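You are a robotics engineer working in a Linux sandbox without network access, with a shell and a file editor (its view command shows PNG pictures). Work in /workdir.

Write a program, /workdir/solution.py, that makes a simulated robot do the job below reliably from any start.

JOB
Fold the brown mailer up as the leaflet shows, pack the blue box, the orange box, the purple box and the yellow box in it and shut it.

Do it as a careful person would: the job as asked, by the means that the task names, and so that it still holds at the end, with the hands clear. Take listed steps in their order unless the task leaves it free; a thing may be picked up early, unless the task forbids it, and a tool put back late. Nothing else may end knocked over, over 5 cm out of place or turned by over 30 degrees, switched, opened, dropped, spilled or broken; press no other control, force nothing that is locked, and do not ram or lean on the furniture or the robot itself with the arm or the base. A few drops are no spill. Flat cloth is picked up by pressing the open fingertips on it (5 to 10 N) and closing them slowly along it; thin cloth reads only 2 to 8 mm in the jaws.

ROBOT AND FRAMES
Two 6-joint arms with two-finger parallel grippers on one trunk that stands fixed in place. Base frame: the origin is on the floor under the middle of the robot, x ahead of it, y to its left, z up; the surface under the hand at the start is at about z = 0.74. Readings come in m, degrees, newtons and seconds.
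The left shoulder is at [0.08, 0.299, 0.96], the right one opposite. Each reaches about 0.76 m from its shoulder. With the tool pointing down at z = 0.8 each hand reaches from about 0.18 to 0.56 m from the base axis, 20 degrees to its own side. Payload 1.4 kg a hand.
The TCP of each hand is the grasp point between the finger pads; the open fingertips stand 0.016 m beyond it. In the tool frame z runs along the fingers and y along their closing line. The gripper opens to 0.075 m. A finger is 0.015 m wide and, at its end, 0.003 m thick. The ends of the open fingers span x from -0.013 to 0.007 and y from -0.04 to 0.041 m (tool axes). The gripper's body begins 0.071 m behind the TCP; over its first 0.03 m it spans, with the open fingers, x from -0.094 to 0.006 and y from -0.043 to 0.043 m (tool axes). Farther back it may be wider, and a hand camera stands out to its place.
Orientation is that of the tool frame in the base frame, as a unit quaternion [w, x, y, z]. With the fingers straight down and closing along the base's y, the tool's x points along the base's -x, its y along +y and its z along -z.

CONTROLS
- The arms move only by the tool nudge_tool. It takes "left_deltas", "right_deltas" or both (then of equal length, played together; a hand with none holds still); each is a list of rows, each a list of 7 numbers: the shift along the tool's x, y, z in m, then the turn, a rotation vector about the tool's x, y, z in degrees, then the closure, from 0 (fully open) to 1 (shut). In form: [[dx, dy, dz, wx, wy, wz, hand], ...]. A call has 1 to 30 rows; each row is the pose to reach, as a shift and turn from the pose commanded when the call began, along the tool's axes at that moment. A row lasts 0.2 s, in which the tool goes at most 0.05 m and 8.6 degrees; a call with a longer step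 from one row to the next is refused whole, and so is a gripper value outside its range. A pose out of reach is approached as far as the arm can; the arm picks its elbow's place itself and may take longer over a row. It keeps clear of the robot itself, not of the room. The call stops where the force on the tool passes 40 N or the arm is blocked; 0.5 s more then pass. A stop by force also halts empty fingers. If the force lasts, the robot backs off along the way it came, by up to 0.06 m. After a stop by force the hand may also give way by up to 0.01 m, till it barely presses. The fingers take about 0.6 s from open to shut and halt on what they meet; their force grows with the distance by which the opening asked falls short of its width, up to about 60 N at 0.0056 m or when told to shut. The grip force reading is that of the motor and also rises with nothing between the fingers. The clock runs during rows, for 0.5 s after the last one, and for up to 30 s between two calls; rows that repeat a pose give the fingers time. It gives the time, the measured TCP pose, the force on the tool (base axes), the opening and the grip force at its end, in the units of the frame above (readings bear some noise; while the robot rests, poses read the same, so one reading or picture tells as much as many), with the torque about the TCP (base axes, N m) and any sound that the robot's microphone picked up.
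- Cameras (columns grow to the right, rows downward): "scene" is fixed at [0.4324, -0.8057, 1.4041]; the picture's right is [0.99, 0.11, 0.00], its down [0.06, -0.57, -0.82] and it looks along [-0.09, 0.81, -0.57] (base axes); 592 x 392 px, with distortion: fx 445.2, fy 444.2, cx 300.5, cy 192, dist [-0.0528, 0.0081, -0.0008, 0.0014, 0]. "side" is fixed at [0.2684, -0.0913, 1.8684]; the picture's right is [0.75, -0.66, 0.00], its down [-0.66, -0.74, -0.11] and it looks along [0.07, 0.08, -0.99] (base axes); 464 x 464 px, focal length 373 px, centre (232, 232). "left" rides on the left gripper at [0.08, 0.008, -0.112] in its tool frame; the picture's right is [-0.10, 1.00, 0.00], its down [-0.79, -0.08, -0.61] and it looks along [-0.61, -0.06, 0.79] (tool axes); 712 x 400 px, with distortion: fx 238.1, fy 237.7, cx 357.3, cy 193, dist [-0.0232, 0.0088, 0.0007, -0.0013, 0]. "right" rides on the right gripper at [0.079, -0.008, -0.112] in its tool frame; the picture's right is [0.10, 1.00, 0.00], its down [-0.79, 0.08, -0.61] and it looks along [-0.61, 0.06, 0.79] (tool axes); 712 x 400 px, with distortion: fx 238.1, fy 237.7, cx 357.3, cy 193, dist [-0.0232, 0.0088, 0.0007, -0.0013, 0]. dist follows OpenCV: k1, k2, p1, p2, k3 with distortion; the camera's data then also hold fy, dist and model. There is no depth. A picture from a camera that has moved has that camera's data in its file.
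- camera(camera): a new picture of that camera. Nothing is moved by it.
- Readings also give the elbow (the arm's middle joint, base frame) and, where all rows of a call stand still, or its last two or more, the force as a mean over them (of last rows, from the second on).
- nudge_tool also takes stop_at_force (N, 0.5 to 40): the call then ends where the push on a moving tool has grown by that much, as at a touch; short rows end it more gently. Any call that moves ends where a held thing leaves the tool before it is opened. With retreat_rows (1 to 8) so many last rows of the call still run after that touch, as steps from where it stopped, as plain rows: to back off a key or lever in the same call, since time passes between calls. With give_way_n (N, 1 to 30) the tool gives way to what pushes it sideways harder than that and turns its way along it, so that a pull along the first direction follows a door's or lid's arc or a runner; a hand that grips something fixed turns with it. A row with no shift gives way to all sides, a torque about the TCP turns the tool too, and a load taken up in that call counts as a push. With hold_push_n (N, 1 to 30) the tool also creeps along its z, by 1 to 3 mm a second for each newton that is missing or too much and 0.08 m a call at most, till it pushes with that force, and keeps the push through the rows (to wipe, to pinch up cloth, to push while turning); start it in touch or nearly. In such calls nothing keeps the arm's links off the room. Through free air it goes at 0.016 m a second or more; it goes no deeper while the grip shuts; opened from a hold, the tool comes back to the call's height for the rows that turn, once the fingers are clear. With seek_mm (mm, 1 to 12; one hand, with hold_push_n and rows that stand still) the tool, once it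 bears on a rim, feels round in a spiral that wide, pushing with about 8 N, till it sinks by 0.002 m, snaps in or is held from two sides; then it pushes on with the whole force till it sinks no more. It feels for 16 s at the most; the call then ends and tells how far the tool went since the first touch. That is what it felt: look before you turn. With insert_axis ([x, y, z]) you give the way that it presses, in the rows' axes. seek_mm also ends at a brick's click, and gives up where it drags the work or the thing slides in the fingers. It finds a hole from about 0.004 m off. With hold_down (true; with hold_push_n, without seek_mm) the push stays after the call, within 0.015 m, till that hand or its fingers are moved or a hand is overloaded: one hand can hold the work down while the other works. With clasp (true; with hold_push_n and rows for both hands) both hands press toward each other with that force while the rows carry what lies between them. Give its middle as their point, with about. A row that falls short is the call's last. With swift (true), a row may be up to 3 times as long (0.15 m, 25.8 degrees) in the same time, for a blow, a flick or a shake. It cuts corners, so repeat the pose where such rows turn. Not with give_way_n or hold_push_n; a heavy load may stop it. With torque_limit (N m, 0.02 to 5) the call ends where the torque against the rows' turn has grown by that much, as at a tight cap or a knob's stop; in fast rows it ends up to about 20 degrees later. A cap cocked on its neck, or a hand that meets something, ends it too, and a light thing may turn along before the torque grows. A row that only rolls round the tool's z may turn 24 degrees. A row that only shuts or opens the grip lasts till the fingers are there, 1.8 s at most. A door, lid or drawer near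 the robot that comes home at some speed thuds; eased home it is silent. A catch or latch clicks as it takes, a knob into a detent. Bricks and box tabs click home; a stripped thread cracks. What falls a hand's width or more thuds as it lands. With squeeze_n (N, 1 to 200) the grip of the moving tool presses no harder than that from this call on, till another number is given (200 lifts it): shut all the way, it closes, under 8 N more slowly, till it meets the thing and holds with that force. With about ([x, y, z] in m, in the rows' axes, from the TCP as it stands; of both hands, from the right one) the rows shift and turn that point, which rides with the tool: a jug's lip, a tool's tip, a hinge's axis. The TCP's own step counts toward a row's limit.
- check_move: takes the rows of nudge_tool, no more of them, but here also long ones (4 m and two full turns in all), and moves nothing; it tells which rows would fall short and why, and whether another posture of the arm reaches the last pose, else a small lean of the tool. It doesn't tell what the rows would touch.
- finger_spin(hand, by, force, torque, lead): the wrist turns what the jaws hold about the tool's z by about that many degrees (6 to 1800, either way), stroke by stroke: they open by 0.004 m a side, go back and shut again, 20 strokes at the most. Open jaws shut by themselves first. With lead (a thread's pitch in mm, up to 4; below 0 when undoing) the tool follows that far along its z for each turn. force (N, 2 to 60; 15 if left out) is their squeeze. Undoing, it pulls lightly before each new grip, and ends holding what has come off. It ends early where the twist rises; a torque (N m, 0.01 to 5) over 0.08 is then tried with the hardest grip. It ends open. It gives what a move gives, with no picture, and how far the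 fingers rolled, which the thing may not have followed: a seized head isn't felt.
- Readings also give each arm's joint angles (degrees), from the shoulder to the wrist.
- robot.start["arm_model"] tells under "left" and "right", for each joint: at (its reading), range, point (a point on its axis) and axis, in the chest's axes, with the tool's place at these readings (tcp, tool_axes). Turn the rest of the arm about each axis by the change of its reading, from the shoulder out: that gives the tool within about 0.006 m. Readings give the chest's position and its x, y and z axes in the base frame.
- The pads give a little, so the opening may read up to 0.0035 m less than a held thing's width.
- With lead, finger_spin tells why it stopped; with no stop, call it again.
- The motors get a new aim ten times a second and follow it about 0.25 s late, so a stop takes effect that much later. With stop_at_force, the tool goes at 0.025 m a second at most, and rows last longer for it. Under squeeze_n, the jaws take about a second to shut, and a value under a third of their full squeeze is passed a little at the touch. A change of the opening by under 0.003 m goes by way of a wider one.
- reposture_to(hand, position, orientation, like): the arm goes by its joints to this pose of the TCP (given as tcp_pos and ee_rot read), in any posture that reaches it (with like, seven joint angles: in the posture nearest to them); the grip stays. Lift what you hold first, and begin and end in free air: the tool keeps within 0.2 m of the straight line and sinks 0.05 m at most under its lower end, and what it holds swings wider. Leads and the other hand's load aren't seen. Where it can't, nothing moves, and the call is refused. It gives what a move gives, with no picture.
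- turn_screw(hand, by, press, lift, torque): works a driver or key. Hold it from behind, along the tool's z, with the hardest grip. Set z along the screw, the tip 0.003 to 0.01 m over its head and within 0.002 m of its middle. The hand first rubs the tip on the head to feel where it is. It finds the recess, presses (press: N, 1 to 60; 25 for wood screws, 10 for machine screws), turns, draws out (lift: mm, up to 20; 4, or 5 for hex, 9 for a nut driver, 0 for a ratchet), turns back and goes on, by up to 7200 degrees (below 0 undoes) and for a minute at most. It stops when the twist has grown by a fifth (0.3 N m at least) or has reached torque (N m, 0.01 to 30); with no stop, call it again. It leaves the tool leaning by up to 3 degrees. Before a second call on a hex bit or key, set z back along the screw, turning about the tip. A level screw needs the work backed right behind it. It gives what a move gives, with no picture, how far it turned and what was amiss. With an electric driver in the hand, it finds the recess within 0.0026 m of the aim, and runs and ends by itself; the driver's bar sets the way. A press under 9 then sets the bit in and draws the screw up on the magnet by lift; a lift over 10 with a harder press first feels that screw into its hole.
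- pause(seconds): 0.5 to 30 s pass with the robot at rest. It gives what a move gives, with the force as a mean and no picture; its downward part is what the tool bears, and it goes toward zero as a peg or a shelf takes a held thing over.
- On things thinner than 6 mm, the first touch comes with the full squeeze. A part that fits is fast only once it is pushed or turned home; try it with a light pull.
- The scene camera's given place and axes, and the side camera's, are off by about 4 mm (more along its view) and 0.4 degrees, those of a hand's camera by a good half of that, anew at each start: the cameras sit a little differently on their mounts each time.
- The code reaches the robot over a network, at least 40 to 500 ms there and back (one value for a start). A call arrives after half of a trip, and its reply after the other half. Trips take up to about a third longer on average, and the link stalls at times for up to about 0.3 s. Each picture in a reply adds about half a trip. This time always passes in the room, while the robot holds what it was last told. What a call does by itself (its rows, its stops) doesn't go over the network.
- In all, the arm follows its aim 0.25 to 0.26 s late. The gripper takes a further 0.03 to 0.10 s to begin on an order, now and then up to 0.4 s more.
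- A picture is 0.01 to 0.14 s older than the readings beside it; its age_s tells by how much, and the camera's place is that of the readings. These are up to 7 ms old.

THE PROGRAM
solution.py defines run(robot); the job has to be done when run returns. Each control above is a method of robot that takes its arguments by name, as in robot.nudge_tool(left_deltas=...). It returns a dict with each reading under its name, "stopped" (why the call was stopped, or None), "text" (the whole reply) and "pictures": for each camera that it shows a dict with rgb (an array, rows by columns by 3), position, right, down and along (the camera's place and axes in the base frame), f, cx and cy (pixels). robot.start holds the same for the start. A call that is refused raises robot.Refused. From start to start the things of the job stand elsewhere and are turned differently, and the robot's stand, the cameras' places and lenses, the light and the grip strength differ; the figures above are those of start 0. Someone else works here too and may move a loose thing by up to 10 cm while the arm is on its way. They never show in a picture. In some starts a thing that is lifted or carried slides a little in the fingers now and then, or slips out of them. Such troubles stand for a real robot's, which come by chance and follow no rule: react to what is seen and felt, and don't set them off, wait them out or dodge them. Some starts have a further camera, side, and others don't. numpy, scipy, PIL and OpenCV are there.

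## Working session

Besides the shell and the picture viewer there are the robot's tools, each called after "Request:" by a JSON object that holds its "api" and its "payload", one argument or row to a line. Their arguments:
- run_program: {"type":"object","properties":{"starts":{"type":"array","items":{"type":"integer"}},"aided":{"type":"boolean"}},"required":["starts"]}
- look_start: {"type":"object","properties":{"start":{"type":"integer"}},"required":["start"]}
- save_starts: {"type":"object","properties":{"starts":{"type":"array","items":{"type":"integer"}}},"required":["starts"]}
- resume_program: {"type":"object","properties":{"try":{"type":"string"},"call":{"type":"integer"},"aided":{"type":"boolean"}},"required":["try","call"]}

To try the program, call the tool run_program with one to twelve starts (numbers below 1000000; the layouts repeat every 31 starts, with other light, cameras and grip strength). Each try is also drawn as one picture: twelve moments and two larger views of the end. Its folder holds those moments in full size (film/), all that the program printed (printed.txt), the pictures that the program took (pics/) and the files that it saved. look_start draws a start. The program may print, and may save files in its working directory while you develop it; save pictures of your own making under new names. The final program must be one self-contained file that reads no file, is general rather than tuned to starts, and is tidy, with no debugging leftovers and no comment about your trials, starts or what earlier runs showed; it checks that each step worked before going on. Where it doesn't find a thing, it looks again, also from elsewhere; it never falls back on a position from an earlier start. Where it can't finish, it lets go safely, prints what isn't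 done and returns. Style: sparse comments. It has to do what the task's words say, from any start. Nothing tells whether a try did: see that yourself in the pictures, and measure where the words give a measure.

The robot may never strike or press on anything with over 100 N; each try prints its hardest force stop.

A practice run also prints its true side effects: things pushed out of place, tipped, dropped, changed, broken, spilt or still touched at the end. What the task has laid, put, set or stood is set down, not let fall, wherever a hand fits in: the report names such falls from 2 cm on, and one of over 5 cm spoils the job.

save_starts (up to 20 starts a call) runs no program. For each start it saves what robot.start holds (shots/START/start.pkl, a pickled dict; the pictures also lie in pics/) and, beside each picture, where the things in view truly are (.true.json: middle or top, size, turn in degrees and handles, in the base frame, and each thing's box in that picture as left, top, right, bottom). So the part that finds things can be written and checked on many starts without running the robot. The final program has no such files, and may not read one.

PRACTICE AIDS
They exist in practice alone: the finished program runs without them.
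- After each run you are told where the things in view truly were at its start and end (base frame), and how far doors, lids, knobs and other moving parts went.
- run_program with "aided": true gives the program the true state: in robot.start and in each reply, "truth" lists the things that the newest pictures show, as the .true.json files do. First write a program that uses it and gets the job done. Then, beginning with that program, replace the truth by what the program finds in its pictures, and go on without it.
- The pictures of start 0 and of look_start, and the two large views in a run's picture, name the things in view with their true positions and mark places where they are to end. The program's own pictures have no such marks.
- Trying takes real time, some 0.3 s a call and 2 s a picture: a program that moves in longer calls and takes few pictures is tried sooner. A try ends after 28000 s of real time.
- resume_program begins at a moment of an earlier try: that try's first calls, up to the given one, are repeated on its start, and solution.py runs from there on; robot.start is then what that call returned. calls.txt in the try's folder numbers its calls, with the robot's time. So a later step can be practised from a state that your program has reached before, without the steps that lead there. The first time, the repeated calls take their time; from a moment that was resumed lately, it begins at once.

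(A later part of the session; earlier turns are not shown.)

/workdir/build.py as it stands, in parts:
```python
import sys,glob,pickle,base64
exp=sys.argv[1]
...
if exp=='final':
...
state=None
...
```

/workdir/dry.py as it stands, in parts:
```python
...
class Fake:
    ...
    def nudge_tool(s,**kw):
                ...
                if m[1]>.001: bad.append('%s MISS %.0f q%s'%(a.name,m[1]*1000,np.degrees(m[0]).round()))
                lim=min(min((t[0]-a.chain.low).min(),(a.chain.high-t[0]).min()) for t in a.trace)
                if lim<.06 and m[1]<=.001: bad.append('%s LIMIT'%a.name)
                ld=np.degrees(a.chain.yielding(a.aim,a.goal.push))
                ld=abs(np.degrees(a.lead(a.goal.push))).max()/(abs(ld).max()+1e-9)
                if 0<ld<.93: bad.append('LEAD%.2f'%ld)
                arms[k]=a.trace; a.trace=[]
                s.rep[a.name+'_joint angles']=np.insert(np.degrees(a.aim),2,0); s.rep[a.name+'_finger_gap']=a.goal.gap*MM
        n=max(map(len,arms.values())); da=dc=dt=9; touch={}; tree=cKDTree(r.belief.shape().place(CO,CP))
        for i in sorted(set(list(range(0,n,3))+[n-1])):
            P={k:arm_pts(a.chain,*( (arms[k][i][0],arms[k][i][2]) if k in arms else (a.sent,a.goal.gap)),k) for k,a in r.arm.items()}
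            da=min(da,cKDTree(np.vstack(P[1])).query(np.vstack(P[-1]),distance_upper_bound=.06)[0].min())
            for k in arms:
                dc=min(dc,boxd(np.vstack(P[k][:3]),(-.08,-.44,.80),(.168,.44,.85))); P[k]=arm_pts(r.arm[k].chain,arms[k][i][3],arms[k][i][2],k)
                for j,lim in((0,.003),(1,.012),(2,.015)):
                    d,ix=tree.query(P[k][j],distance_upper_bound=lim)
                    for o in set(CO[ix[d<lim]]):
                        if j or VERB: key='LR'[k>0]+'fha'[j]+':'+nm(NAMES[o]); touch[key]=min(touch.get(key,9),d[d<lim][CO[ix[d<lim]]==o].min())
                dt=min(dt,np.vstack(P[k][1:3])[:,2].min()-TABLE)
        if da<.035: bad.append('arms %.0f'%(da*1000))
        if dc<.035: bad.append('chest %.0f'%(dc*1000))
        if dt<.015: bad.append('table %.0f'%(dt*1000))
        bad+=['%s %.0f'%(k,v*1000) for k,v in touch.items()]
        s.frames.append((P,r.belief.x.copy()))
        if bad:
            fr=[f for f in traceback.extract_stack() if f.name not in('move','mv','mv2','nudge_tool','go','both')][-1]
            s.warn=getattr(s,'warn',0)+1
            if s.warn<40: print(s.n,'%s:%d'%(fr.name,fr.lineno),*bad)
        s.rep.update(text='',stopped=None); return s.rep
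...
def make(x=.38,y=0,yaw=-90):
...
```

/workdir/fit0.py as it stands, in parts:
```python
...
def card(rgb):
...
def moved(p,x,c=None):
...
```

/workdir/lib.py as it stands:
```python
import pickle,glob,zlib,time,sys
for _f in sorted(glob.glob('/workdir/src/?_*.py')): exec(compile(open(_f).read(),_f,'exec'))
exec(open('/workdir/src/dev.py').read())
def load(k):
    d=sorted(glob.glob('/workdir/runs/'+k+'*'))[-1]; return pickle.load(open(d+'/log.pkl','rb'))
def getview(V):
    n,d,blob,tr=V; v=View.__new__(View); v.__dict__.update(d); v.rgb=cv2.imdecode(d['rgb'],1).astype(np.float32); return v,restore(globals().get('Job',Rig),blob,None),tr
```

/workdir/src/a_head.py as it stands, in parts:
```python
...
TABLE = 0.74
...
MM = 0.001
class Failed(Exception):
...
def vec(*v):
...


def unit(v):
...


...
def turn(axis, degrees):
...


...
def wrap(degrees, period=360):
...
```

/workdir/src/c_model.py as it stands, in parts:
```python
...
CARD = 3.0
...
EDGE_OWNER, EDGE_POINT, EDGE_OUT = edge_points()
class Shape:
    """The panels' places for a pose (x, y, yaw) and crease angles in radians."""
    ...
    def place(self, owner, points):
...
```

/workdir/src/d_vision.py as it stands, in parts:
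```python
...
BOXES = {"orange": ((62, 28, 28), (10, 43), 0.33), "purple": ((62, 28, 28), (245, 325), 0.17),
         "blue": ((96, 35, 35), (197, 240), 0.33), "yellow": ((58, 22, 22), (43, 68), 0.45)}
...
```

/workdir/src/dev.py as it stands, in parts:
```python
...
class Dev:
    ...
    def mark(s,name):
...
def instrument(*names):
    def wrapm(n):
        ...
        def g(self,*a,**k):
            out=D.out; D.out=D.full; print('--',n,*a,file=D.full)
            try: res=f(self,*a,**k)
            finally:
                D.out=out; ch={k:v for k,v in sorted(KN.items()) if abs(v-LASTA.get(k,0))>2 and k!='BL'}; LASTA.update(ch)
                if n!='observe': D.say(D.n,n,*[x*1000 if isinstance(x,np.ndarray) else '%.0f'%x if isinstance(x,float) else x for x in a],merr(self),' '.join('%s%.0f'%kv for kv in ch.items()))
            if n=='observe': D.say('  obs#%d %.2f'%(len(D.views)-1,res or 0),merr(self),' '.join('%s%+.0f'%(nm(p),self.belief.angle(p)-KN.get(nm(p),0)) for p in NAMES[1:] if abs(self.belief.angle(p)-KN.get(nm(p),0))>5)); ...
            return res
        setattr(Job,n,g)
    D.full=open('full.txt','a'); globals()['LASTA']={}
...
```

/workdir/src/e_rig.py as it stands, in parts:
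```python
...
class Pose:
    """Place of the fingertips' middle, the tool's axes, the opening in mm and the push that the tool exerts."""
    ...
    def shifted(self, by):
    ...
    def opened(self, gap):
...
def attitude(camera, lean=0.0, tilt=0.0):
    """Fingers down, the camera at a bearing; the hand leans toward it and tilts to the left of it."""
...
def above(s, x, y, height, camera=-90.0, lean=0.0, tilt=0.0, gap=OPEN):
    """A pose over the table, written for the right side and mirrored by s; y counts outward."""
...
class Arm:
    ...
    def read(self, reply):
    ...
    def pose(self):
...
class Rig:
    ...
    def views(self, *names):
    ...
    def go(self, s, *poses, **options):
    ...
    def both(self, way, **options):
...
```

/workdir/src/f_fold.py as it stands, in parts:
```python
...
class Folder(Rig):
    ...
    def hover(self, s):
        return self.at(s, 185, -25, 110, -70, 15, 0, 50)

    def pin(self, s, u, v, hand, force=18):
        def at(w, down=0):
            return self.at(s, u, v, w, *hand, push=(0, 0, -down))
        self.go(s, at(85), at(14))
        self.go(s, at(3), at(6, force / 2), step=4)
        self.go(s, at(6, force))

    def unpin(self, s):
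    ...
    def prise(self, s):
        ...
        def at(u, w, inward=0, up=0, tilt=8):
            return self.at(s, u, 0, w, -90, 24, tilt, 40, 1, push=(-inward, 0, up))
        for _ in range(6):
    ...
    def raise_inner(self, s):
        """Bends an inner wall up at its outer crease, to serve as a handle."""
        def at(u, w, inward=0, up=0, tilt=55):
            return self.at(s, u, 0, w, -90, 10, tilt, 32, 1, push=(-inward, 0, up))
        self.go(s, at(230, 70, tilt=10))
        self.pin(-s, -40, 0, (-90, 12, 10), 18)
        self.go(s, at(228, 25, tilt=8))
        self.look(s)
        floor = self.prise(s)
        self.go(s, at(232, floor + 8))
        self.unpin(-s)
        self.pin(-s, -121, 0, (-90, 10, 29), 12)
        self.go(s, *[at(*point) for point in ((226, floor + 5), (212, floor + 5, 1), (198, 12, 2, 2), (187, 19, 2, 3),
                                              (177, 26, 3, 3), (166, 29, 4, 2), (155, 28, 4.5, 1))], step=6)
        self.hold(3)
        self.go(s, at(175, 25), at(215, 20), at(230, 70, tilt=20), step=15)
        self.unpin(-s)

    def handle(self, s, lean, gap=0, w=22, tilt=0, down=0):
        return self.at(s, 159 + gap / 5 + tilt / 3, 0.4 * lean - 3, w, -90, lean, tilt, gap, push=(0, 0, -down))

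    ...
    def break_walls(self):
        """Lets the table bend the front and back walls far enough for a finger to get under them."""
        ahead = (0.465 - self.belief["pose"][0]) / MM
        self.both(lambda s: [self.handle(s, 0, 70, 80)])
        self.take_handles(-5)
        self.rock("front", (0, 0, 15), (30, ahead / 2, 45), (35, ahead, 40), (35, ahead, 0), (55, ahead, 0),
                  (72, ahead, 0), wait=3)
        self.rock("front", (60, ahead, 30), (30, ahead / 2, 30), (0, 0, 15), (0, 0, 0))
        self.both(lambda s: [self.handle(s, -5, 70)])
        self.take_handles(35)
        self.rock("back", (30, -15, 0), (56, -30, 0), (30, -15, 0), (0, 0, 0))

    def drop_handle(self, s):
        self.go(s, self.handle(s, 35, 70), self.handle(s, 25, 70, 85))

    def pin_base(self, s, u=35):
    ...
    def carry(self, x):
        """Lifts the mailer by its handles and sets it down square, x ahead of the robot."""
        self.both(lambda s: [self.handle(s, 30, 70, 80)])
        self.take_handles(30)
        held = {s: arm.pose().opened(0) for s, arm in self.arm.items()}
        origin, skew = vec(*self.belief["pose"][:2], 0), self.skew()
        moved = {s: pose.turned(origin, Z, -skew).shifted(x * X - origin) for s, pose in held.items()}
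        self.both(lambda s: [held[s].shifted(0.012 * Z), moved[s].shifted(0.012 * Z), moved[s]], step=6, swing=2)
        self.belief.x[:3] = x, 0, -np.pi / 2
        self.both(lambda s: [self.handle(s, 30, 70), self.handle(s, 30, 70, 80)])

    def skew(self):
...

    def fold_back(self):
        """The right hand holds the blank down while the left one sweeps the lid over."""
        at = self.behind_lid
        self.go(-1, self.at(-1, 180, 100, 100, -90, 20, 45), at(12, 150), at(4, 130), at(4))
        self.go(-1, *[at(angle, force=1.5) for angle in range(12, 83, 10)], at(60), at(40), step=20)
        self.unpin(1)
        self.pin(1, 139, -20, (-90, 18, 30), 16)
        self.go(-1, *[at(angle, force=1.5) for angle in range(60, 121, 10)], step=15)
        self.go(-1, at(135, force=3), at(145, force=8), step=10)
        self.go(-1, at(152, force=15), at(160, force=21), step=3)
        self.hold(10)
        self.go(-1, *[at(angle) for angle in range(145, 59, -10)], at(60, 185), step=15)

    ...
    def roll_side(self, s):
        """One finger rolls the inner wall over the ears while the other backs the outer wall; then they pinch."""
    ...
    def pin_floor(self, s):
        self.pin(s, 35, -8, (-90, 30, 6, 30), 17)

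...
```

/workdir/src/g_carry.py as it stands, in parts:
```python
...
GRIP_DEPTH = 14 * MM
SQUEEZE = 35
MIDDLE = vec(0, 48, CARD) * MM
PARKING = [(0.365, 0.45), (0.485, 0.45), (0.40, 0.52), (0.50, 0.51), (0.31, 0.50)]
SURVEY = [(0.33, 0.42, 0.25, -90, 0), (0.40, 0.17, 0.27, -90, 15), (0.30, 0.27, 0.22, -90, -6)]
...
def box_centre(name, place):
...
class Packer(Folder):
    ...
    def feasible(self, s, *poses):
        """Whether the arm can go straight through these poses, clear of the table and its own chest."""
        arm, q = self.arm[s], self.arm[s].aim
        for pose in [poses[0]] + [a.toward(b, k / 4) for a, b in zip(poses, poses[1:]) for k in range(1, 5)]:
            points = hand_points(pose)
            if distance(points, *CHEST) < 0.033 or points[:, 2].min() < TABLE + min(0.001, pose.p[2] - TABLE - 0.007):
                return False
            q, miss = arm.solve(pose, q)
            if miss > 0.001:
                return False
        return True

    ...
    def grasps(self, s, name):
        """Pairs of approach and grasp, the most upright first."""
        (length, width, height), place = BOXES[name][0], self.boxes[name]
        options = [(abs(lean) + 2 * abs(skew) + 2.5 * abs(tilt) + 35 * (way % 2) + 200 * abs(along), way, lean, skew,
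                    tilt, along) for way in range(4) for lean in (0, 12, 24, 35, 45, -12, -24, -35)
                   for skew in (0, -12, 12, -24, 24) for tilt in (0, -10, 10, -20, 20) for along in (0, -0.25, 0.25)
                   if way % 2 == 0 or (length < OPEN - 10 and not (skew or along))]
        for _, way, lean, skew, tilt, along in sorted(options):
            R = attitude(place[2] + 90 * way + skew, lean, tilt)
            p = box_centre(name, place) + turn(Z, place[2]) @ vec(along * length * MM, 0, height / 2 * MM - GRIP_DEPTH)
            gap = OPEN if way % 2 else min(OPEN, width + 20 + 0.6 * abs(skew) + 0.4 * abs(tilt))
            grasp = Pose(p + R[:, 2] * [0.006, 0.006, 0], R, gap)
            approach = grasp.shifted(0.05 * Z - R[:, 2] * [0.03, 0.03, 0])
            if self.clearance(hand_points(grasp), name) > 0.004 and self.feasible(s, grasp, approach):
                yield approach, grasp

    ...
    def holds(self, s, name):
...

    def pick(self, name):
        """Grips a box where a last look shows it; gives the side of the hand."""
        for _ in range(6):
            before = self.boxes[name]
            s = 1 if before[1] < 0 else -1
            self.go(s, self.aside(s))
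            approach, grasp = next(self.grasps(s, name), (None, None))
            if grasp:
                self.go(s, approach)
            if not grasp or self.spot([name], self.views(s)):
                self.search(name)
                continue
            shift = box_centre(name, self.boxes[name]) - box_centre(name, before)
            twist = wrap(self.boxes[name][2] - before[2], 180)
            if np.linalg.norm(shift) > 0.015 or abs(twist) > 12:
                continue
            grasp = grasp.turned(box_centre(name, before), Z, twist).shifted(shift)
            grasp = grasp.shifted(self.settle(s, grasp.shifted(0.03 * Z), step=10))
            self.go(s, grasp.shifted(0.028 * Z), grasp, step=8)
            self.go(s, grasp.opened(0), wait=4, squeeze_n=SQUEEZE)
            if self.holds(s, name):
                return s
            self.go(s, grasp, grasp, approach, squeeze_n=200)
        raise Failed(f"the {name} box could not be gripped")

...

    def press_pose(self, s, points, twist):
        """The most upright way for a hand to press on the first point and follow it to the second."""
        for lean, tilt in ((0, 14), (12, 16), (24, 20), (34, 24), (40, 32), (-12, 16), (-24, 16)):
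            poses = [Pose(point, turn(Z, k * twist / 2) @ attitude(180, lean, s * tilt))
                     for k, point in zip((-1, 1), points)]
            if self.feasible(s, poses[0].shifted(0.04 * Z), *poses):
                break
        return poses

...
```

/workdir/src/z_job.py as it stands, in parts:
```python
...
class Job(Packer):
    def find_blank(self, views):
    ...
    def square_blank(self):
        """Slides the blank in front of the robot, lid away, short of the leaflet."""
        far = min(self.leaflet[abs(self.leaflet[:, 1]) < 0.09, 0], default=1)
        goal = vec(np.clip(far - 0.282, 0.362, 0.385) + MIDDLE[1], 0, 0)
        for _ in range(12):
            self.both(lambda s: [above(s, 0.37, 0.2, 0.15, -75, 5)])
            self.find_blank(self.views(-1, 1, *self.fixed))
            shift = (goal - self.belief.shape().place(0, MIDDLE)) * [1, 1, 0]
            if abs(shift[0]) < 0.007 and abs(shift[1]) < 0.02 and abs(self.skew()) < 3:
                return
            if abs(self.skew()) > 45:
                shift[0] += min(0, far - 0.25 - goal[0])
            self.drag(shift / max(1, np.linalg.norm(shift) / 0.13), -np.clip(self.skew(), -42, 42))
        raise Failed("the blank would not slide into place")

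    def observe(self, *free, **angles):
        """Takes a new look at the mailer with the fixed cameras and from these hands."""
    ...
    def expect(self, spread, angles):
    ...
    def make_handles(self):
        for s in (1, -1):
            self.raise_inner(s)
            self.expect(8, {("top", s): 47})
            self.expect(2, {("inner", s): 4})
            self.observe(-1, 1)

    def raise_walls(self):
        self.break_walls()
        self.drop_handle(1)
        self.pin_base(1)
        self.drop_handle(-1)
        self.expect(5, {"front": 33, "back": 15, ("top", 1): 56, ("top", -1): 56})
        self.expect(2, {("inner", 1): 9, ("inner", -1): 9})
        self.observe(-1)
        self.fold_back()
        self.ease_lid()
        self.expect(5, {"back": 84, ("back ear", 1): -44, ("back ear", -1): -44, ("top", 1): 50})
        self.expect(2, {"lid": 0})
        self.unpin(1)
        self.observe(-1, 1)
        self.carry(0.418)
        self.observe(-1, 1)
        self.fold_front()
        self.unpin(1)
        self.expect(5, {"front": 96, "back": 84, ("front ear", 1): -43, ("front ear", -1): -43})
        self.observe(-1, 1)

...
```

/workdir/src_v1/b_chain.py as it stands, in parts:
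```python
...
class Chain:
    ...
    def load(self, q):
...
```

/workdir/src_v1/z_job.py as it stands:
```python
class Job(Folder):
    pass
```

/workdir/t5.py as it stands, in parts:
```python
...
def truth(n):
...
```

```bash
cd /workdir && python3 - <<'E'
s=open('src/g_carry.py').read()
i=s.index('    def press_pose')
s=s[:i]+'''    def poke(self, s, points):
        """Poses that lead the shut fingertips along points on the table. A slight lean would ride up on card."""
        for camera, lean in ((-90, 0), (-50, 32), (0, 32), (-60, 42), (45, 32), (-60, 54)):
            R = attitude(s * (camera - 90), lean)
            poses = [Pose(point - R[:, 0] * 0.007 * (lean > 0), R) for point in points]
            if self.feasible(s, poses[0].shifted(0.03 * Z), *poses):
                return poses

    def cage(self, shift, twist, nearest):
        """Ways for the two hands to enter opposite nooks of the blank's outline and take it along."""
        shape = self.belief.shape()
        middle = shape.place(0, MIDDLE)
        for k, pair in [(k, pair) for pair in NOOK_PAIRS for k in (1, -1)]:
            tracks = {}
            for s, (u, v, du, dv) in zip((-1, 1), pair):
                entry, nook = (shape.place(0, vec(k * s * (u + out * du), v + out * dv, 0) * MM) for out in (1, 0))
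                tracks[s] = vec([entry] + [middle + share * shift + turn(Z, share * twist) @ (nook - middle)
                                           for share in (0, 0.2, 0.4, 0.6, 0.8, 0.95, 1)])
            if (tracks[-1] - tracks[1])[:, 1].min() > 0.15 and min(t[:, 0].min() for t in tracks.values()) > nearest:
                ways = {s: self.poke(s, track) for s, track in tracks.items()}
                if all(ways.values()):
                    return ways

    def drag(self, ways):
        def at(s, i, clasp=3.0, pull=0 * X):
            inward = unit((ways[-s][i].p - ways[s][i].p) * [1, 1, 0])
            return Pose(ways[s][i].p, ways[s][i].R, 0, np.r_[pull + clasp * inward - 3 * Z, 0, 0, 0])
        self.both(lambda s: [ways[s][0].shifted(0.05 * Z), ways[s][0].shifted(0.012 * Z)])
        self.both(lambda s: [at(s, 0, 0), at(s, 1, 2, 2.5 * unit(ways[s][1].p - ways[s][0].p))], step=4)
        seat = {s: arm.pose().p - ways[s][1].p for s, arm in self.arm.items()}
        spread = {s: (seat[s] - seat[-s]) / 2 for s in seat}
        pull = {s: np.clip(300 * (way[2].p - way[1].p), -1.5, 1.5) for s, way in ways.items()}
        for i in (2, 3, 4, 5, 6, 7, 7):
            self.both(lambda s: [at(s, i, pull=pull[s])], step=8)
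            for s, arm in self.arm.items():
                pull[s] = np.clip(pull[s] + 130 * (ways[s][i].p + spread[s] - arm.pose().p) * [1, 1, 0], -4, 4)
        reached = {s: arm.pose().opened(0) for s, arm in self.arm.items()}
        away = {s: 0.01 * unit(reached[s].p - reached[-s].p) for s in reached}
        self.both(lambda s: [reached[s], reached[s].shifted(away[s] + 0.008 * Z), reached[s].shifted(away[s] + 0.05 * Z)],
                  step=10)
'''
s=s.replace('''MIDDLE = vec(0, 48, CARD) * MM
''','''MIDDLE = vec(0, 48, 0) * MM
NOTCH, FRONT_NOOK, BACK_NOOK = (116, 116, 22, 9), (162, -64, 16, -16), (162, 64, 16, 16)
NOOK_PAIRS = [(NOTCH, NOTCH), (NOTCH, FRONT_NOOK), (FRONT_NOOK, NOTCH), (BACK_NOOK, FRONT_NOOK),
              (FRONT_NOOK, BACK_NOOK), (BACK_NOOK, BACK_NOOK), (FRONT_NOOK, FRONT_NOOK)]
''')
open('src/g_carry.py','w').write(s)
s=open('src/z_job.py').read()
a=s.index('        for _ in range(12):'); b=s.index('        raise Failed("the blank would')
s=s[:a]+'''        nearest = min(0.3, 0.04 + self.belief.shape().place(EDGE_OWNER, EDGE_POINT)[:, 0].min())
        for _ in range(10):
            self.both(lambda s: [above(s, 0.37, 0.2, 0.15, -75, 5)])
            self.find_blank(self.views(-1, 1, *self.fixed))
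            shift = (goal - self.belief.shape().place(0, MIDDLE)) * [1, 1, 0]
            if abs(shift[0]) < 0.007 and abs(shift[1]) < 0.015 and abs(self.skew()) < 3:
                return
            twist = -self.skew()
            if abs(twist) > 45:
                shift[0] += min(0, far - 0.25 - goal[0])
                twist -= 20 * np.sign(twist)
            tries = (self.cage(a * shift, b * twist, nearest) for b in (1, 0.7, 0.5, 0.35, 0.2, 0) for a in (1, 0.5))
            ways = next(filter(None, tries), None)
            if not ways:
                break
            self.drag(ways)
'''+s[b:]
open('src/z_job.py','w').write(s)
E
cat > t8.py <<'E'
from dry import *
import dry,time
from t5 import truth
for n in map(int,sys.argv[1:]):
    T=truth(n); M=T['brown mailer']; print('layout',n,end=' '); t0=time.time()
    D=dry.D=Fake(n); r=D.rig=Job(D); r.belief.x[:3]=(*M['centre'][:2],np.radians(M['yaw']))
    r.leaflet=vec([[{4:.59,28:.63,30:.67}.get(n,.7),0,0]])
    r.views=lambda *a:[]; r.spot=lambda *a:[]; r.holds=lambda *a:True; r.find_blank=r.follow_blank=lambda *a:1
    L=[]
    def cage(*a): L.append(a); return Job.cage(r,*a)
    def drag(w):
        sh,tw,_=L[-1]; print('(%.0f %.0f %.0f)'%(*sh[:2]*1000,tw),end=' ')
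        m=r.belief.shape().place(0,MIDDLE); Job.drag(r,w); r.belief.x[2]+=np.radians(tw); r.belief.x[:2]+=(m+sh-r.belief.shape().place(0,MIDDLE))[:2]
    r.drag=drag; r.cage=cage
    try: r.square_blank()
    except Failed as e: print(e)
    print('%.0fs'%(time.time()-t0))
E
python3 t8.py $(seq 0 30)
```

```text
layout 0 (26 -100 -33) 1s
layout 1 (23 45 -12) 1s
layout 2 (-54 -43 13) 1s
layout 3 (24 39 -35) 1s
layout 4 (67 -1 -7) 1s
layout 5 (58 -22 12) 1s
layout 6 (6 -67 -12) 1s
layout 7 (-14 70 -35) (0 0 -20) 2s
layout 8 (-69 -39 -32) 1s
layout 9 (-3 -72 -11) 1s
layout 10 (39 -60 -36) 1s
layout 11 (-8 -110 13) 1s
layout 12 (83 29 -13) 1s
layout 13 (62 -91 29) 1s
layout 14 (-71 -148 -13) 2 drag:174 left MISS 2 q[ 0. 72. 30. 76. 90.  0.]
1s
layout 15 (45 -159 11) 1s
layout 16 (-15 48 -1) 1s
layout 17 (0 29 38) 1s
layout 18 (52 95 -17) 1s
layout 19 (-19 65 -4) 1s
layout 20 (-50 87 6) 1s
layout 21 (4 56 -35) 1s
layout 22 (60 23 -37) 1s
layout 23 (-86 -43 2) 1s
layout 24 (-69 87 40) 1s
layout 25 (-7 -11 -8) 1s
layout 26 (-32 111 -40) (0 -0 -20) 2s
layout 27 (-33 -103 -1) 1s
layout 28 (27 100 0) (0 0 0) (0 0 0) (0 0 0) (0 0 0) (0 0 0) (0 0 0) (0 0 0) (0 0 0) (0 0 0) the blank would not slide into place
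16s
layout 29 (-53 -36 -28) 1s
layout 30 (17 -74 78) (0 0 0) (0 0 0) (0 0 0) (0 0 0) (0 0 0) (0 0 0) (0 0 0) (0 0 0) (0 0 0) the blank would not slide into place
8s
```

```bash
cd /workdir && python3 - <<'E'
s=open('src/g_carry.py').read()
a=s.index('NOTCH, FRONT_NOOK, BACK'); b=s.index('PARKING =')
s=s[:a]+'''# Inward corners of the blank's outline, each with the way to a free spot beside it.
FRONT_NOOK, BACK_NOOK = (162, -64, 16, -16), (162, 64, 16, 16)
WING_NOOK, FLAP_NOOK = (116, 116, 22, 9), (95, 219, 18, 16)
NOOK_PAIRS = [(WING_NOOK, WING_NOOK), (WING_NOOK, FRONT_NOOK), (FRONT_NOOK, WING_NOOK), (FLAP_NOOK, FRONT_NOOK),
              (FRONT_NOOK, FLAP_NOOK), (BACK_NOOK, FRONT_NOOK), (FRONT_NOOK, BACK_NOOK)]
'''+s[b:]
s=s.replace('[:, 1].min() > 0.15','[:, 1].min() > 0.14')
open('src/g_carry.py','w').write(s)
s=open('src/z_job.py').read()
s=s.replace('for b in (1, 0.7, 0.5, 0.35, 0.2, 0) for a in (1, 0.5))','for b in np.linspace(1, 0, 11) for a in (1, 0.5))')
open('src/z_job.py','w').write(s)
E
python3 t8.py 28 30; python3 - <<'E'
from lib import *
from t5 import truth
for n in (28,30,4):
    M=truth(n)['brown mailer']; print(Shape((*M['centre'][:2],np.radians(M['yaw'])),np.zeros(20)).place(EDGE_OWNER,EDGE_POINT)[:,0].min())
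E
python3 -c "
import cv2,numpy as np,glob
ims=[cv2.imread(glob.glob('shots/%d/pics/*scene.png'%n)[0]) for n in (28,30)]
cv2.imwrite('v/a.png',np.hstack([cv2.resize(i,(592,392)) for i in ims]))"
```

```text
layout 28 (27 100 10) (0 -0 9) 19 drag:182 chest 32
20 drag:182 chest 29
21 drag:182 chest 27
22 drag:187 chest 26
the blank would not slide into place
9s
layout 30 (17 -74 94) 9 drag:182 chest 32
10 drag:182 chest 31
11 drag:187 chest 23
(0 0 62) (13 0 20) 4s
0.15906388869776872
0.17781797799656723
0.1722715786104923
```

View /workdir/v/a.png

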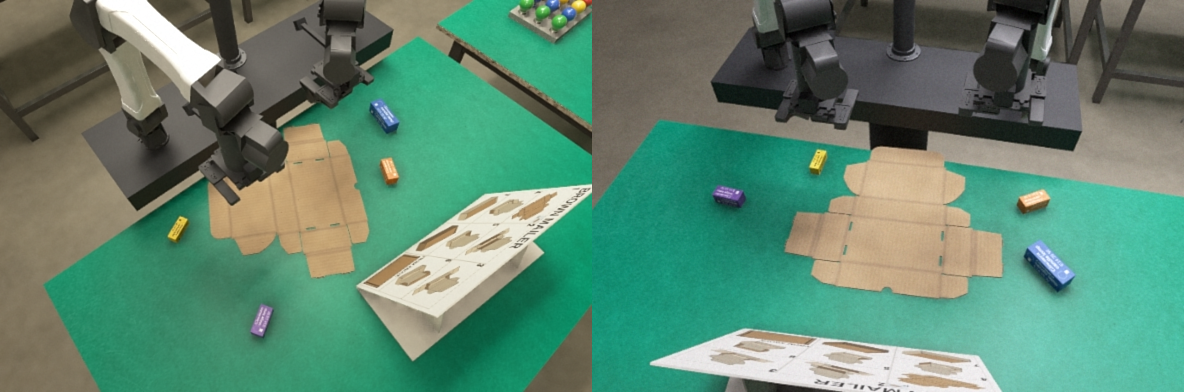

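```bash
cd /workdir && sed -i 's/\[:, 1\].min() > 0.14/[:, 1].min() > 0.08/; s/distance(points, \*CHEST) < 0.033/distance(points, *CHEST) < 0.04/' src/g_carry.py; python3 t8.py 28 30; python3 t7.py 2>&1 | tail -8;  grep -A36 -e '-- park purple' runs/075_start20/full.txt | grep -v pic | cut -c1-150 | head -24
```

```text
layout 28 (27 100 10) (0 -0 0) (0 0 0) (0 0 0) (0 0 0) (0 0 0) (0 0 0) (0 0 0) (0 0 0) (0 0 0) the blank would not slide into place
39s
layout 30 (17 -74 78) (0 0 78) (13 0 20) 5s
19 orange [689. 128.  89.] lean 45 skew -90 tilt 0 2.4s
19 yellow [ 626. -313.  -39.] lean 24 skew 0 tilt 0 0.1s
20 purple [ 708. -268.  119.] lean 45 skew -90 tilt 0 2.0s
22 yellow [ 603. -243. -134.] lean 24 skew 0 tilt 0 0.1s
23 yellow [ 661. -149. -161.] lean 35 skew 0 tilt 0 0.3s
25 yellow [ 602. -182. -147.] lean 24 skew 0 tilt 0 0.1s
26 orange [ 626.  141. -135.] lean -24 skew 0 tilt 0 0.1s
28 yellow [ 244. -381.  -63.] lean -24 skew 0 tilt 0 0.0s
-- park purple
54 R(266 -37 128.4)e(-3 -1 -2)F(2 0 -1)g75 
55 R(154 279 68.3)e(-2 -2 4)F(1 -8 -1)g56 
57 R(266 -38 128.9)e(-2 -2 -1)F(0 2 1)g72 
58 L(-486 -148 248.5)e(-2 -2 -2)F(0 -1 -2)g75 R(350 -71 248.9)e(-2 -2 -1)F(-1 -1 -2)g72 
63 R(267 -37 131.0)e(-2 -1 1)F(1 2 2)g72 
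64 L(-487 -148 249.8)e(-3 -2 0)F(0 1 -2)g75 R(350 -69 248.4)e(-1 -1 -2)F(-1 0 -2)g72 
69 R(268 -37 130.5)e(0 -1 0)F(0 0 2)g72 
70 L(-488 -148 250.1)e(-4 -2 0)F(0 0 -1)g75 R(350 -69 249.8)e(-1 0 0)F(-1 0 -3)g72 
75 R(267 -36 131.1)e(-1 0 1)F(1 0 2)g72 
76 L(-488 -148 251.0)e(-4 -2 1)F(1 0 -1)g75 R(350 -67 249.2)e(-2 1 -1)F(0 2 0)g72 
81 R(267 -37 130.2)e(-2 -1 0)F(0 0 2)g72 
82 L(-488 -147 251.9)e(-4 -2 2)F(0 1 0)g75 R(349 -70 248.4)e(-3 -2 -2)F(0 0 -2)g72 
```

```bash
cd /workdir && python3 - <<'E'
from dry import *
r=make()
a=r.arm[1]; print(np.degrees(a.chain.low),np.degrees(a.chain.high))
for cam,lean,tilt in [(-90,45,0),(-90,52,0),(0,0,-50),(0,0,-60),(0,0,-68),(0,0,50),(0,0,60),(0,0,68)]:
    ok=[d for d in np.arange(.4,.8,.005) if r.feasible(1,above(1,.06+d,.3,.014,cam,lean,tilt,0))]
    print(cam,lean,tilt,ok[-1:] )
E
python3 t7.py 2>&1 | grep -v lean
```

```text
[-148.  -88.    2.  -88.    2. -118.] [173. 118. 175.  88. 178. 118.]
-90 45 0 [np.float64(0.6850000000000003)]
-90 52 0 [np.float64(0.7050000000000003)]
0 0 -50 [np.float64(0.7250000000000003)]
0 0 -60 [np.float64(0.7450000000000003)]
0 0 -68 [np.float64(0.7550000000000003)]
0 0 50 []
0 0 60 []
0 0 68 []
```

```bash
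cd /workdir && python3 - <<'E'
s=open('src/g_carry.py').read()
s=s.replace("for lean in (0, 12, 24, 35, 45, -12, -24, -35)","for lean in (0, 12, 24, 35, 45, 51, -12, -24, -35)")
s=s.replace('''    def pick(self, name):''','''    def rake(self, s, name):
        """Draws a box that no grasp reaches toward the middle of the arm's range."""
        size, centre = vec(BOXES[name][0]) * MM, box_centre(name, self.boxes[name])
        way = unit((vec(0.42, -0.3 * s, 0) - centre) * [1, 1, 0])
        behind = 0.5 / abs(way @ turn(Z, self.boxes[name][2]) / size).max()
        bearing = np.degrees(np.arctan2(centre[1] + 0.3 * s, centre[0] - 0.06))
        hands = [attitude(180, lean) for lean in (-15, -30, -45)] + [
            attitude(bearing - 90 * s, 0, -s * tilt) for tilt in (30, 50, 60, 68)]
        for margin, R in [(margin, R) for margin in (0.018, 0.008, -0.005) for R in hands]:
            start = Pose(centre - (behind + margin) * way + (size[2] / 2 - GRIP_DEPTH * R[2, 2] ** 2) * Z, R, 0,
                         np.r_[-2 * Z, 0, 0, 0])
            end = Pose(start.p + 0.08 * way, R, 0, start.push)
            if self.feasible(s, start.shifted(0.03 * Z), start, end):
                self.go(s, end.shifted(0.05 * Z), start.shifted(0.03 * Z))
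                return self.go(s, start, end, end.shifted(0.05 * Z), step=8)

    def pick(self, name):''')
s=s.replace('''            if grasp:
                self.go(s, approach)
''','''            if grasp:
                self.go(s, approach)
            else:
                self.rake(s, name)
''')
s=s.replace('''            if self.holds(s, name):
                return s
''','''            if self.holds(s, name):
                self.boxes[name][2] += wrap(np.degrees(np.arctan2(*grasp.R[1::-1, 1])) - self.boxes[name][2], 90)
                return s
''')
open('src/g_carry.py','w').write(s)
E
cat > exp/j3.py <<'E'
STAGES=['survey','make_room','square_blank','make_handles','raise_walls','fold_ears','roll_sides','fold_lid','pack','shut']
def body(r):
    instrument('survey','park','drag','rake','raise_inner','observe','break_walls','fold_back','ease_lid','carry','fold_front','fold_ear','square_walls','raise_outer','roll_side','press_side','fold_wing','fold_flap','lower_lid','tuck_flap','press_lid')
    for n in STAGES[getattr(r,'stage',0):]:
        if not hasattr(r,n): continue
        D.out=D.full; getattr(r,n)(); D.out=D.keep; r.stage=STAGES.index(n)+1; D.mark(n)
E
python3 - <<'E'
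s=open('/workdir/src/dev.py').read()
s=s.replace("D.out=out; ch={k:v","D.out=D.keep; ch={k:v")
s=s.replace("            return res\n        setattr","            D.out=out; return res\n        setattr")
s=s.replace("else x for x in a]","else x for x in a if not isinstance(x,dict)]")
open('/workdir/src/dev.py','w').write(s)
E
cat > exp/d1.py <<'E'
def body(r):
    r.views=lambda *a:[]
    for n in ['make_handles','raise_walls','fold_ears','roll_sides','fold_lid','shut']:
        f=r.roll_side
        def rs(s): Job.roll_side(r,s); r.heard='click click'
        r.roll_side=rs; D.warn=0
        getattr(r,n)(); D.mark(n)
E
python3 dry.py d1 .365 0 -90 | cut -c1-130
```

```text
14 pin:17 LEAD0.85
26 prise:31 arms 33
32 pin:17 LEAD0.85
== mark make_handles
46 pin:16 chest 32
47 pin:17 chest 13
50 fold_back:114 Lh:lw 3
51 fold_back:115 Lh:lw 8
52 unpin:21 chest 17
54 pin:16 chest 32
55 pin:17 chest 15
58 fold_back:120 LEAD0.87
63 unpin:21 chest 20
67 carry:98 Lh:lw 3 Rh:rw 3
73 pin:17 LEAD0.70
75 fold_front:138 arms 35
76 fold_front:139 Lh:li 9
77 fold_front:141 arms 31 Lh:li 10
== mark raise_walls
86 pin:16 Lh:L 12
90 fold_ear:162 Rh:rw 10 Rh:ri 8
91 fold_ear:164 Rh:ri 8
97 pin:15 Rh:L 11 Ra:T 12
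98 pin:16 Rh:L 10 Ra:T 11
99 pin:17 Rh:L 10 Ra:T 11
102 fold_ear:162 Lh:lw 10 Lh:li 2
103 fold_ear:164 Lh:li 4
119 observe:68 Rh:T 7
== mark fold_ears
120 pin:15 Rh:T 7 Rh:rw 10 Rh:L 9 Ra:T 8
121 pin:16 Rh:rw 11 Rh:L 11 Ra:T 5
122 pin:17 Rh:rw 11 Rh:L 11 Ra:T 5
133 roll_side:195 LEAD0.83 chest 35
136 unpin:21 Rh:rw 11 Rh:L 10 Ra:T 5 Rh:T 8
151 roll_side:195 LEAD0.83 chest 35
== mark roll_sides
158 pin:17 LEAD0.90 chest 33
160 fold_wing:214 Rh:rw 11
161 fold_wing:215 Rh:rw 10
162 fold_wing:216 Rh:rw 12
165 pin:15 Rh:rw 1
166 pin:16 Rh:rw 1
167 pin:17 LEAD0.90 chest 33 Rh:rw 1
169 fold_wing:214 Lh:lw 11
170 fold_wing:215 Lh:lw 10
171 fold_wing:216 Lh:lw 12
172 unpin:21 Rh:rw 1
179 fold_flap:236 Lh:lw 1 Lh:T 1 Lh:L 1
180 fold_flap:238 Lh:lw 2 Lh:L 1 Lh:T 1
== mark fold_lid
187 lower_lid:258 Lh:T 7
== mark shut
196 calls
```

```bash
cd /workdir && python3 - <<'E'
s=open('dry.py').read()
s=s.replace("da=dc=dt=9;","da=dc=dt=9; fr_=0;")
s=s.replace("                dt=min(dt,","                A_=np.vstack(P[k][:3]); fr_=max(fr_,(A_[:,0]-(A_[:,2]-TABLE)*.55).max())\n                dt=min(dt,")
s=s.replace("        if dt<.015:","        if fr_>float(os.environ.get('FAR',9)): bad.append('far %.0f'%(fr_*1000))\n        if dt<.015:")
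open('dry.py','w').write(s)
E
FAR=.55 python3 dry.py d1 .385 0 -90 | grep 'far\|chest' | cut -c1-130; python3 - <<'E'
import json,glob
for n in (4,28,15,18,3):
    for f in glob.glob(f'/workdir/shots/{n}/pics/*scene*.true.json'):
        T=json.load(open(f)); T=T if isinstance(T,list) else T.get('things',T)
        print(n,[t for t in T if 'leaf' in str(t)][:1])
E
```

```text
47 pin:17 chest 31
50 fold_back:114 far 645 Lh:lw 3
51 fold_back:115 far 639 Lh:lw 8
55 pin:17 chest 34
56 fold_back:118 far 564
89 fold_ear:161 far 574
90 fold_ear:162 far 571 Rh:rw 10 Rh:ri 8
101 fold_ear:161 far 562
102 fold_ear:162 far 558 Lh:lw 10 Lh:li 2
133 roll_side:195 LEAD0.83 chest 35
151 roll_side:195 LEAD0.83 chest 35
158 pin:17 LEAD0.90 chest 33
167 pin:17 LEAD0.90 chest 33 Rh:rw 1
4 []
28 []
15 []
18 []
3 []
```

```bash
cd /workdir && ls runs/075_start4/film | tail -3; python3 -c "
import cv2,numpy as np,glob
f=sorted(glob.glob('runs/075_start4/pics/*scene.png')); g=sorted(glob.glob('runs/075_start4/pics/*right.png'))
a=cv2.imread(f[-1]);b=cv2.imread(g[-1])
cv2.imwrite('v/a.png',np.hstack([cv2.resize(a,(604,400)),cv2.resize(b,(712,400))]))"
```

```text
09_231s.png
10_260s.png
11_301s.png
```

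View /workdir/v/a.png

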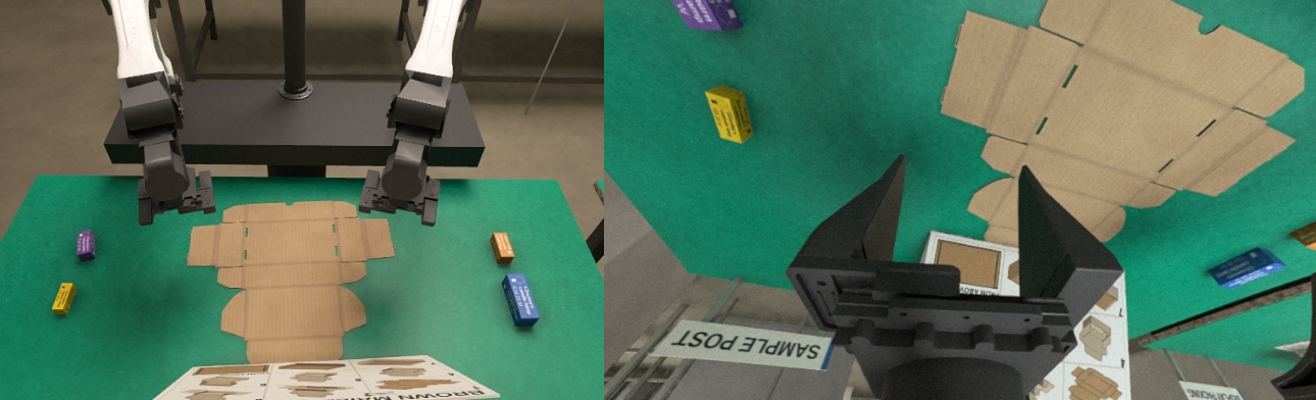

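```bash
cd /workdir && python3 - <<'E'
s=open('src/f_fold.py').read()
s=s.replace('''    def pin(self, s, u, v''','''    def inset(self):
        """How far toward the lid the hands must work for their cameras to clear the chest."""
        return np.clip((0.362 - self.belief["pose"][0]) / MM, 0, 36)

    def pin(self, s, u, v''',1)
s=s.replace("return self.at(s, u, 0, w, -90, 24, tilt, 40, 1,","return self.at(s, u, self.inset(), w, -90, 24, tilt, 40, 1,")
s=s.replace("return self.at(s, u, 0, w, -90, 10, tilt, 32, 1,","return self.at(s, u, self.inset() / 2, w, -90, 10, tilt, 32, 1,")
s=s.replace("self.pin(-s, -40, 0, (-90","self.pin(-s, -40, self.inset(), (-90").replace("self.pin(-s, -121, 0, (-90","self.pin(-s, -121, self.inset() / 2, (-90")
s=s.replace("        return self.at(s, 159 + gap / 5 + tilt / 3, 0.4 * lean - 3, w, -90, lean, tilt, gap, push=(0, 0, -down))","        return self.at(s, 159 + gap / 5, 0.4 * lean - 3 + self.inset() * lean / 38, w, -90, lean, 0, gap)")
s=s.replace("def handle(self, s, lean, gap=0, w=22, tilt=0, down=0):","def handle(self, s, lean, gap=0, w=22):")
s=s.replace("return self.at(s, 185, -25, 110, -70, 15, 0, 50)","return self.at(s, 185, -25, 110, -70, 15, 0, 50)")
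a=s.index('    def fold_back'); b=s.index('        self.go(-1, at(135, force=3)')
s=s[:a]+'''    def lift_lid(self):
        """The right hand holds the blank down while the left one gets under the flap and sweeps the lid up."""
        at = self.behind_lid
        self.pin(1, 45, -12, (0, 16, 0, 30), 16)
        self.go(-1, self.at(-1, 180, 100, 100, -90, 20, 45), at(12, 150), at(4, 130), at(4))
        self.go(-1, *[at(angle, force=1.5) for angle in range(12, 83, 10)], at(60), at(35), at(35, 185), step=20)
        self.unpin(1)

    def fold_back(self):
        at = self.behind_lid
        self.pin(1, 139, -20, (-90, 18, 30), 16)
        self.go(-1, at(30, 185), at(30))
        self.go(-1, *[at(angle, force=1.5) for angle in range(40, 121, 10)], step=15)
'''+s[b:]
s=s.replace("self.pin(s, 35, -8, (-90, 30, 6, 30), 17)","self.pin(s, 24, -6, (-90, 30, 3, 30), 17)")
open('src/f_fold.py','w').write(s)
s=open('src/z_job.py').read()
s=s.replace("np.clip(far - 0.282, 0.362, 0.385)","np.clip(far - 0.275, 0.32, 0.392)")
s=s.replace('''        self.drop_handle(1)
        self.pin_base(1)
        self.drop_handle(-1)
''','')
s=s.replace('''        self.observe(-1)
        self.fold_back()
''','''        self.observe(-1, 1)
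        self.lift_lid()
        self.expect(8, {"back": 43})
        self.observe(-1, 1)
        if self.belief["pose"][0] < 0.385:
            self.carry(0.395)
            self.observe(-1, 1)
        self.fold_back()
''')
open('src/z_job.py','w').write(s)
s=open('src/f_fold.py').read()
s=s.replace('''(30, -15, 0), (0, 0, 0))

    def drop_handle(self, s):
        self.go(s, self.handle(s, 35, 70), self.handle(s, 25, 70, 85))
''','''(30, -15, 0), (0, 0, 0))
        self.both(lambda s: [self.handle(s, 35, 70), self.handle(s, 25, 70, 85)])
''')
open('src/f_fold.py','w').write(s)
E
sed -i "s/'fold_back',/'lift_lid','fold_back',/" exp/j3.py; FAR=.59 python3 dry.py d1 .32 0 -90 | sed '/raise_walls/q' | cut -c1-130; python3 build.py j3
```

```text
14 pin:21 LEAD0.86
26 prise:35 arms 32
32 pin:21 LEAD0.86
== mark make_handles
39 rock:69 Lh:li 7 Rh:ri 7
49 lift_lid:117 Lh:lw 3
50 lift_lid:118 Lh:lw 7
62 fold_back:124 far 605
63 fold_back:125 far 598
65 fold_back:127 LEAD0.84
74 carry:100 Lh:lw 2 Rh:rw 2
80 pin:21 LEAD0.70
82 fold_front:145 arms 35
83 fold_front:146 Lh:li 9
84 fold_front:148 arms 31 Lh:li 10
== mark raise_walls
```

```bash
cd /workdir && python3 - <<'E'
s=open('src/f_fold.py').read()
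s=s.replace("self.go(-1, at(30, 185), at(30))","self.go(-1, at(34, 185), at(34))")
s=s.replace("        self.belief.x[:3] = x, 0, -np.pi / 2\n","        self.both(lambda s: [moved[s].opened(30)], wait=2)\n        self.belief.x[:3] = x, 0, -np.pi / 2\n")
open('src/f_fold.py','w').write(s)
E
python3 build.py j3; cat > all <<'E'
#!/bin/bash
p=$(ls -d runs/* | tail -1 | cut -c1-8); for d in ${p}*; do echo "### $d"; grep -v '^   pic\|^[0-9]* [LR](\|^== mark' $d/dev.txt | tail -${1:-100} | cut -c1-${2:-170}; done; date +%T
E
chmod +x all
```

```text
(no output)
```

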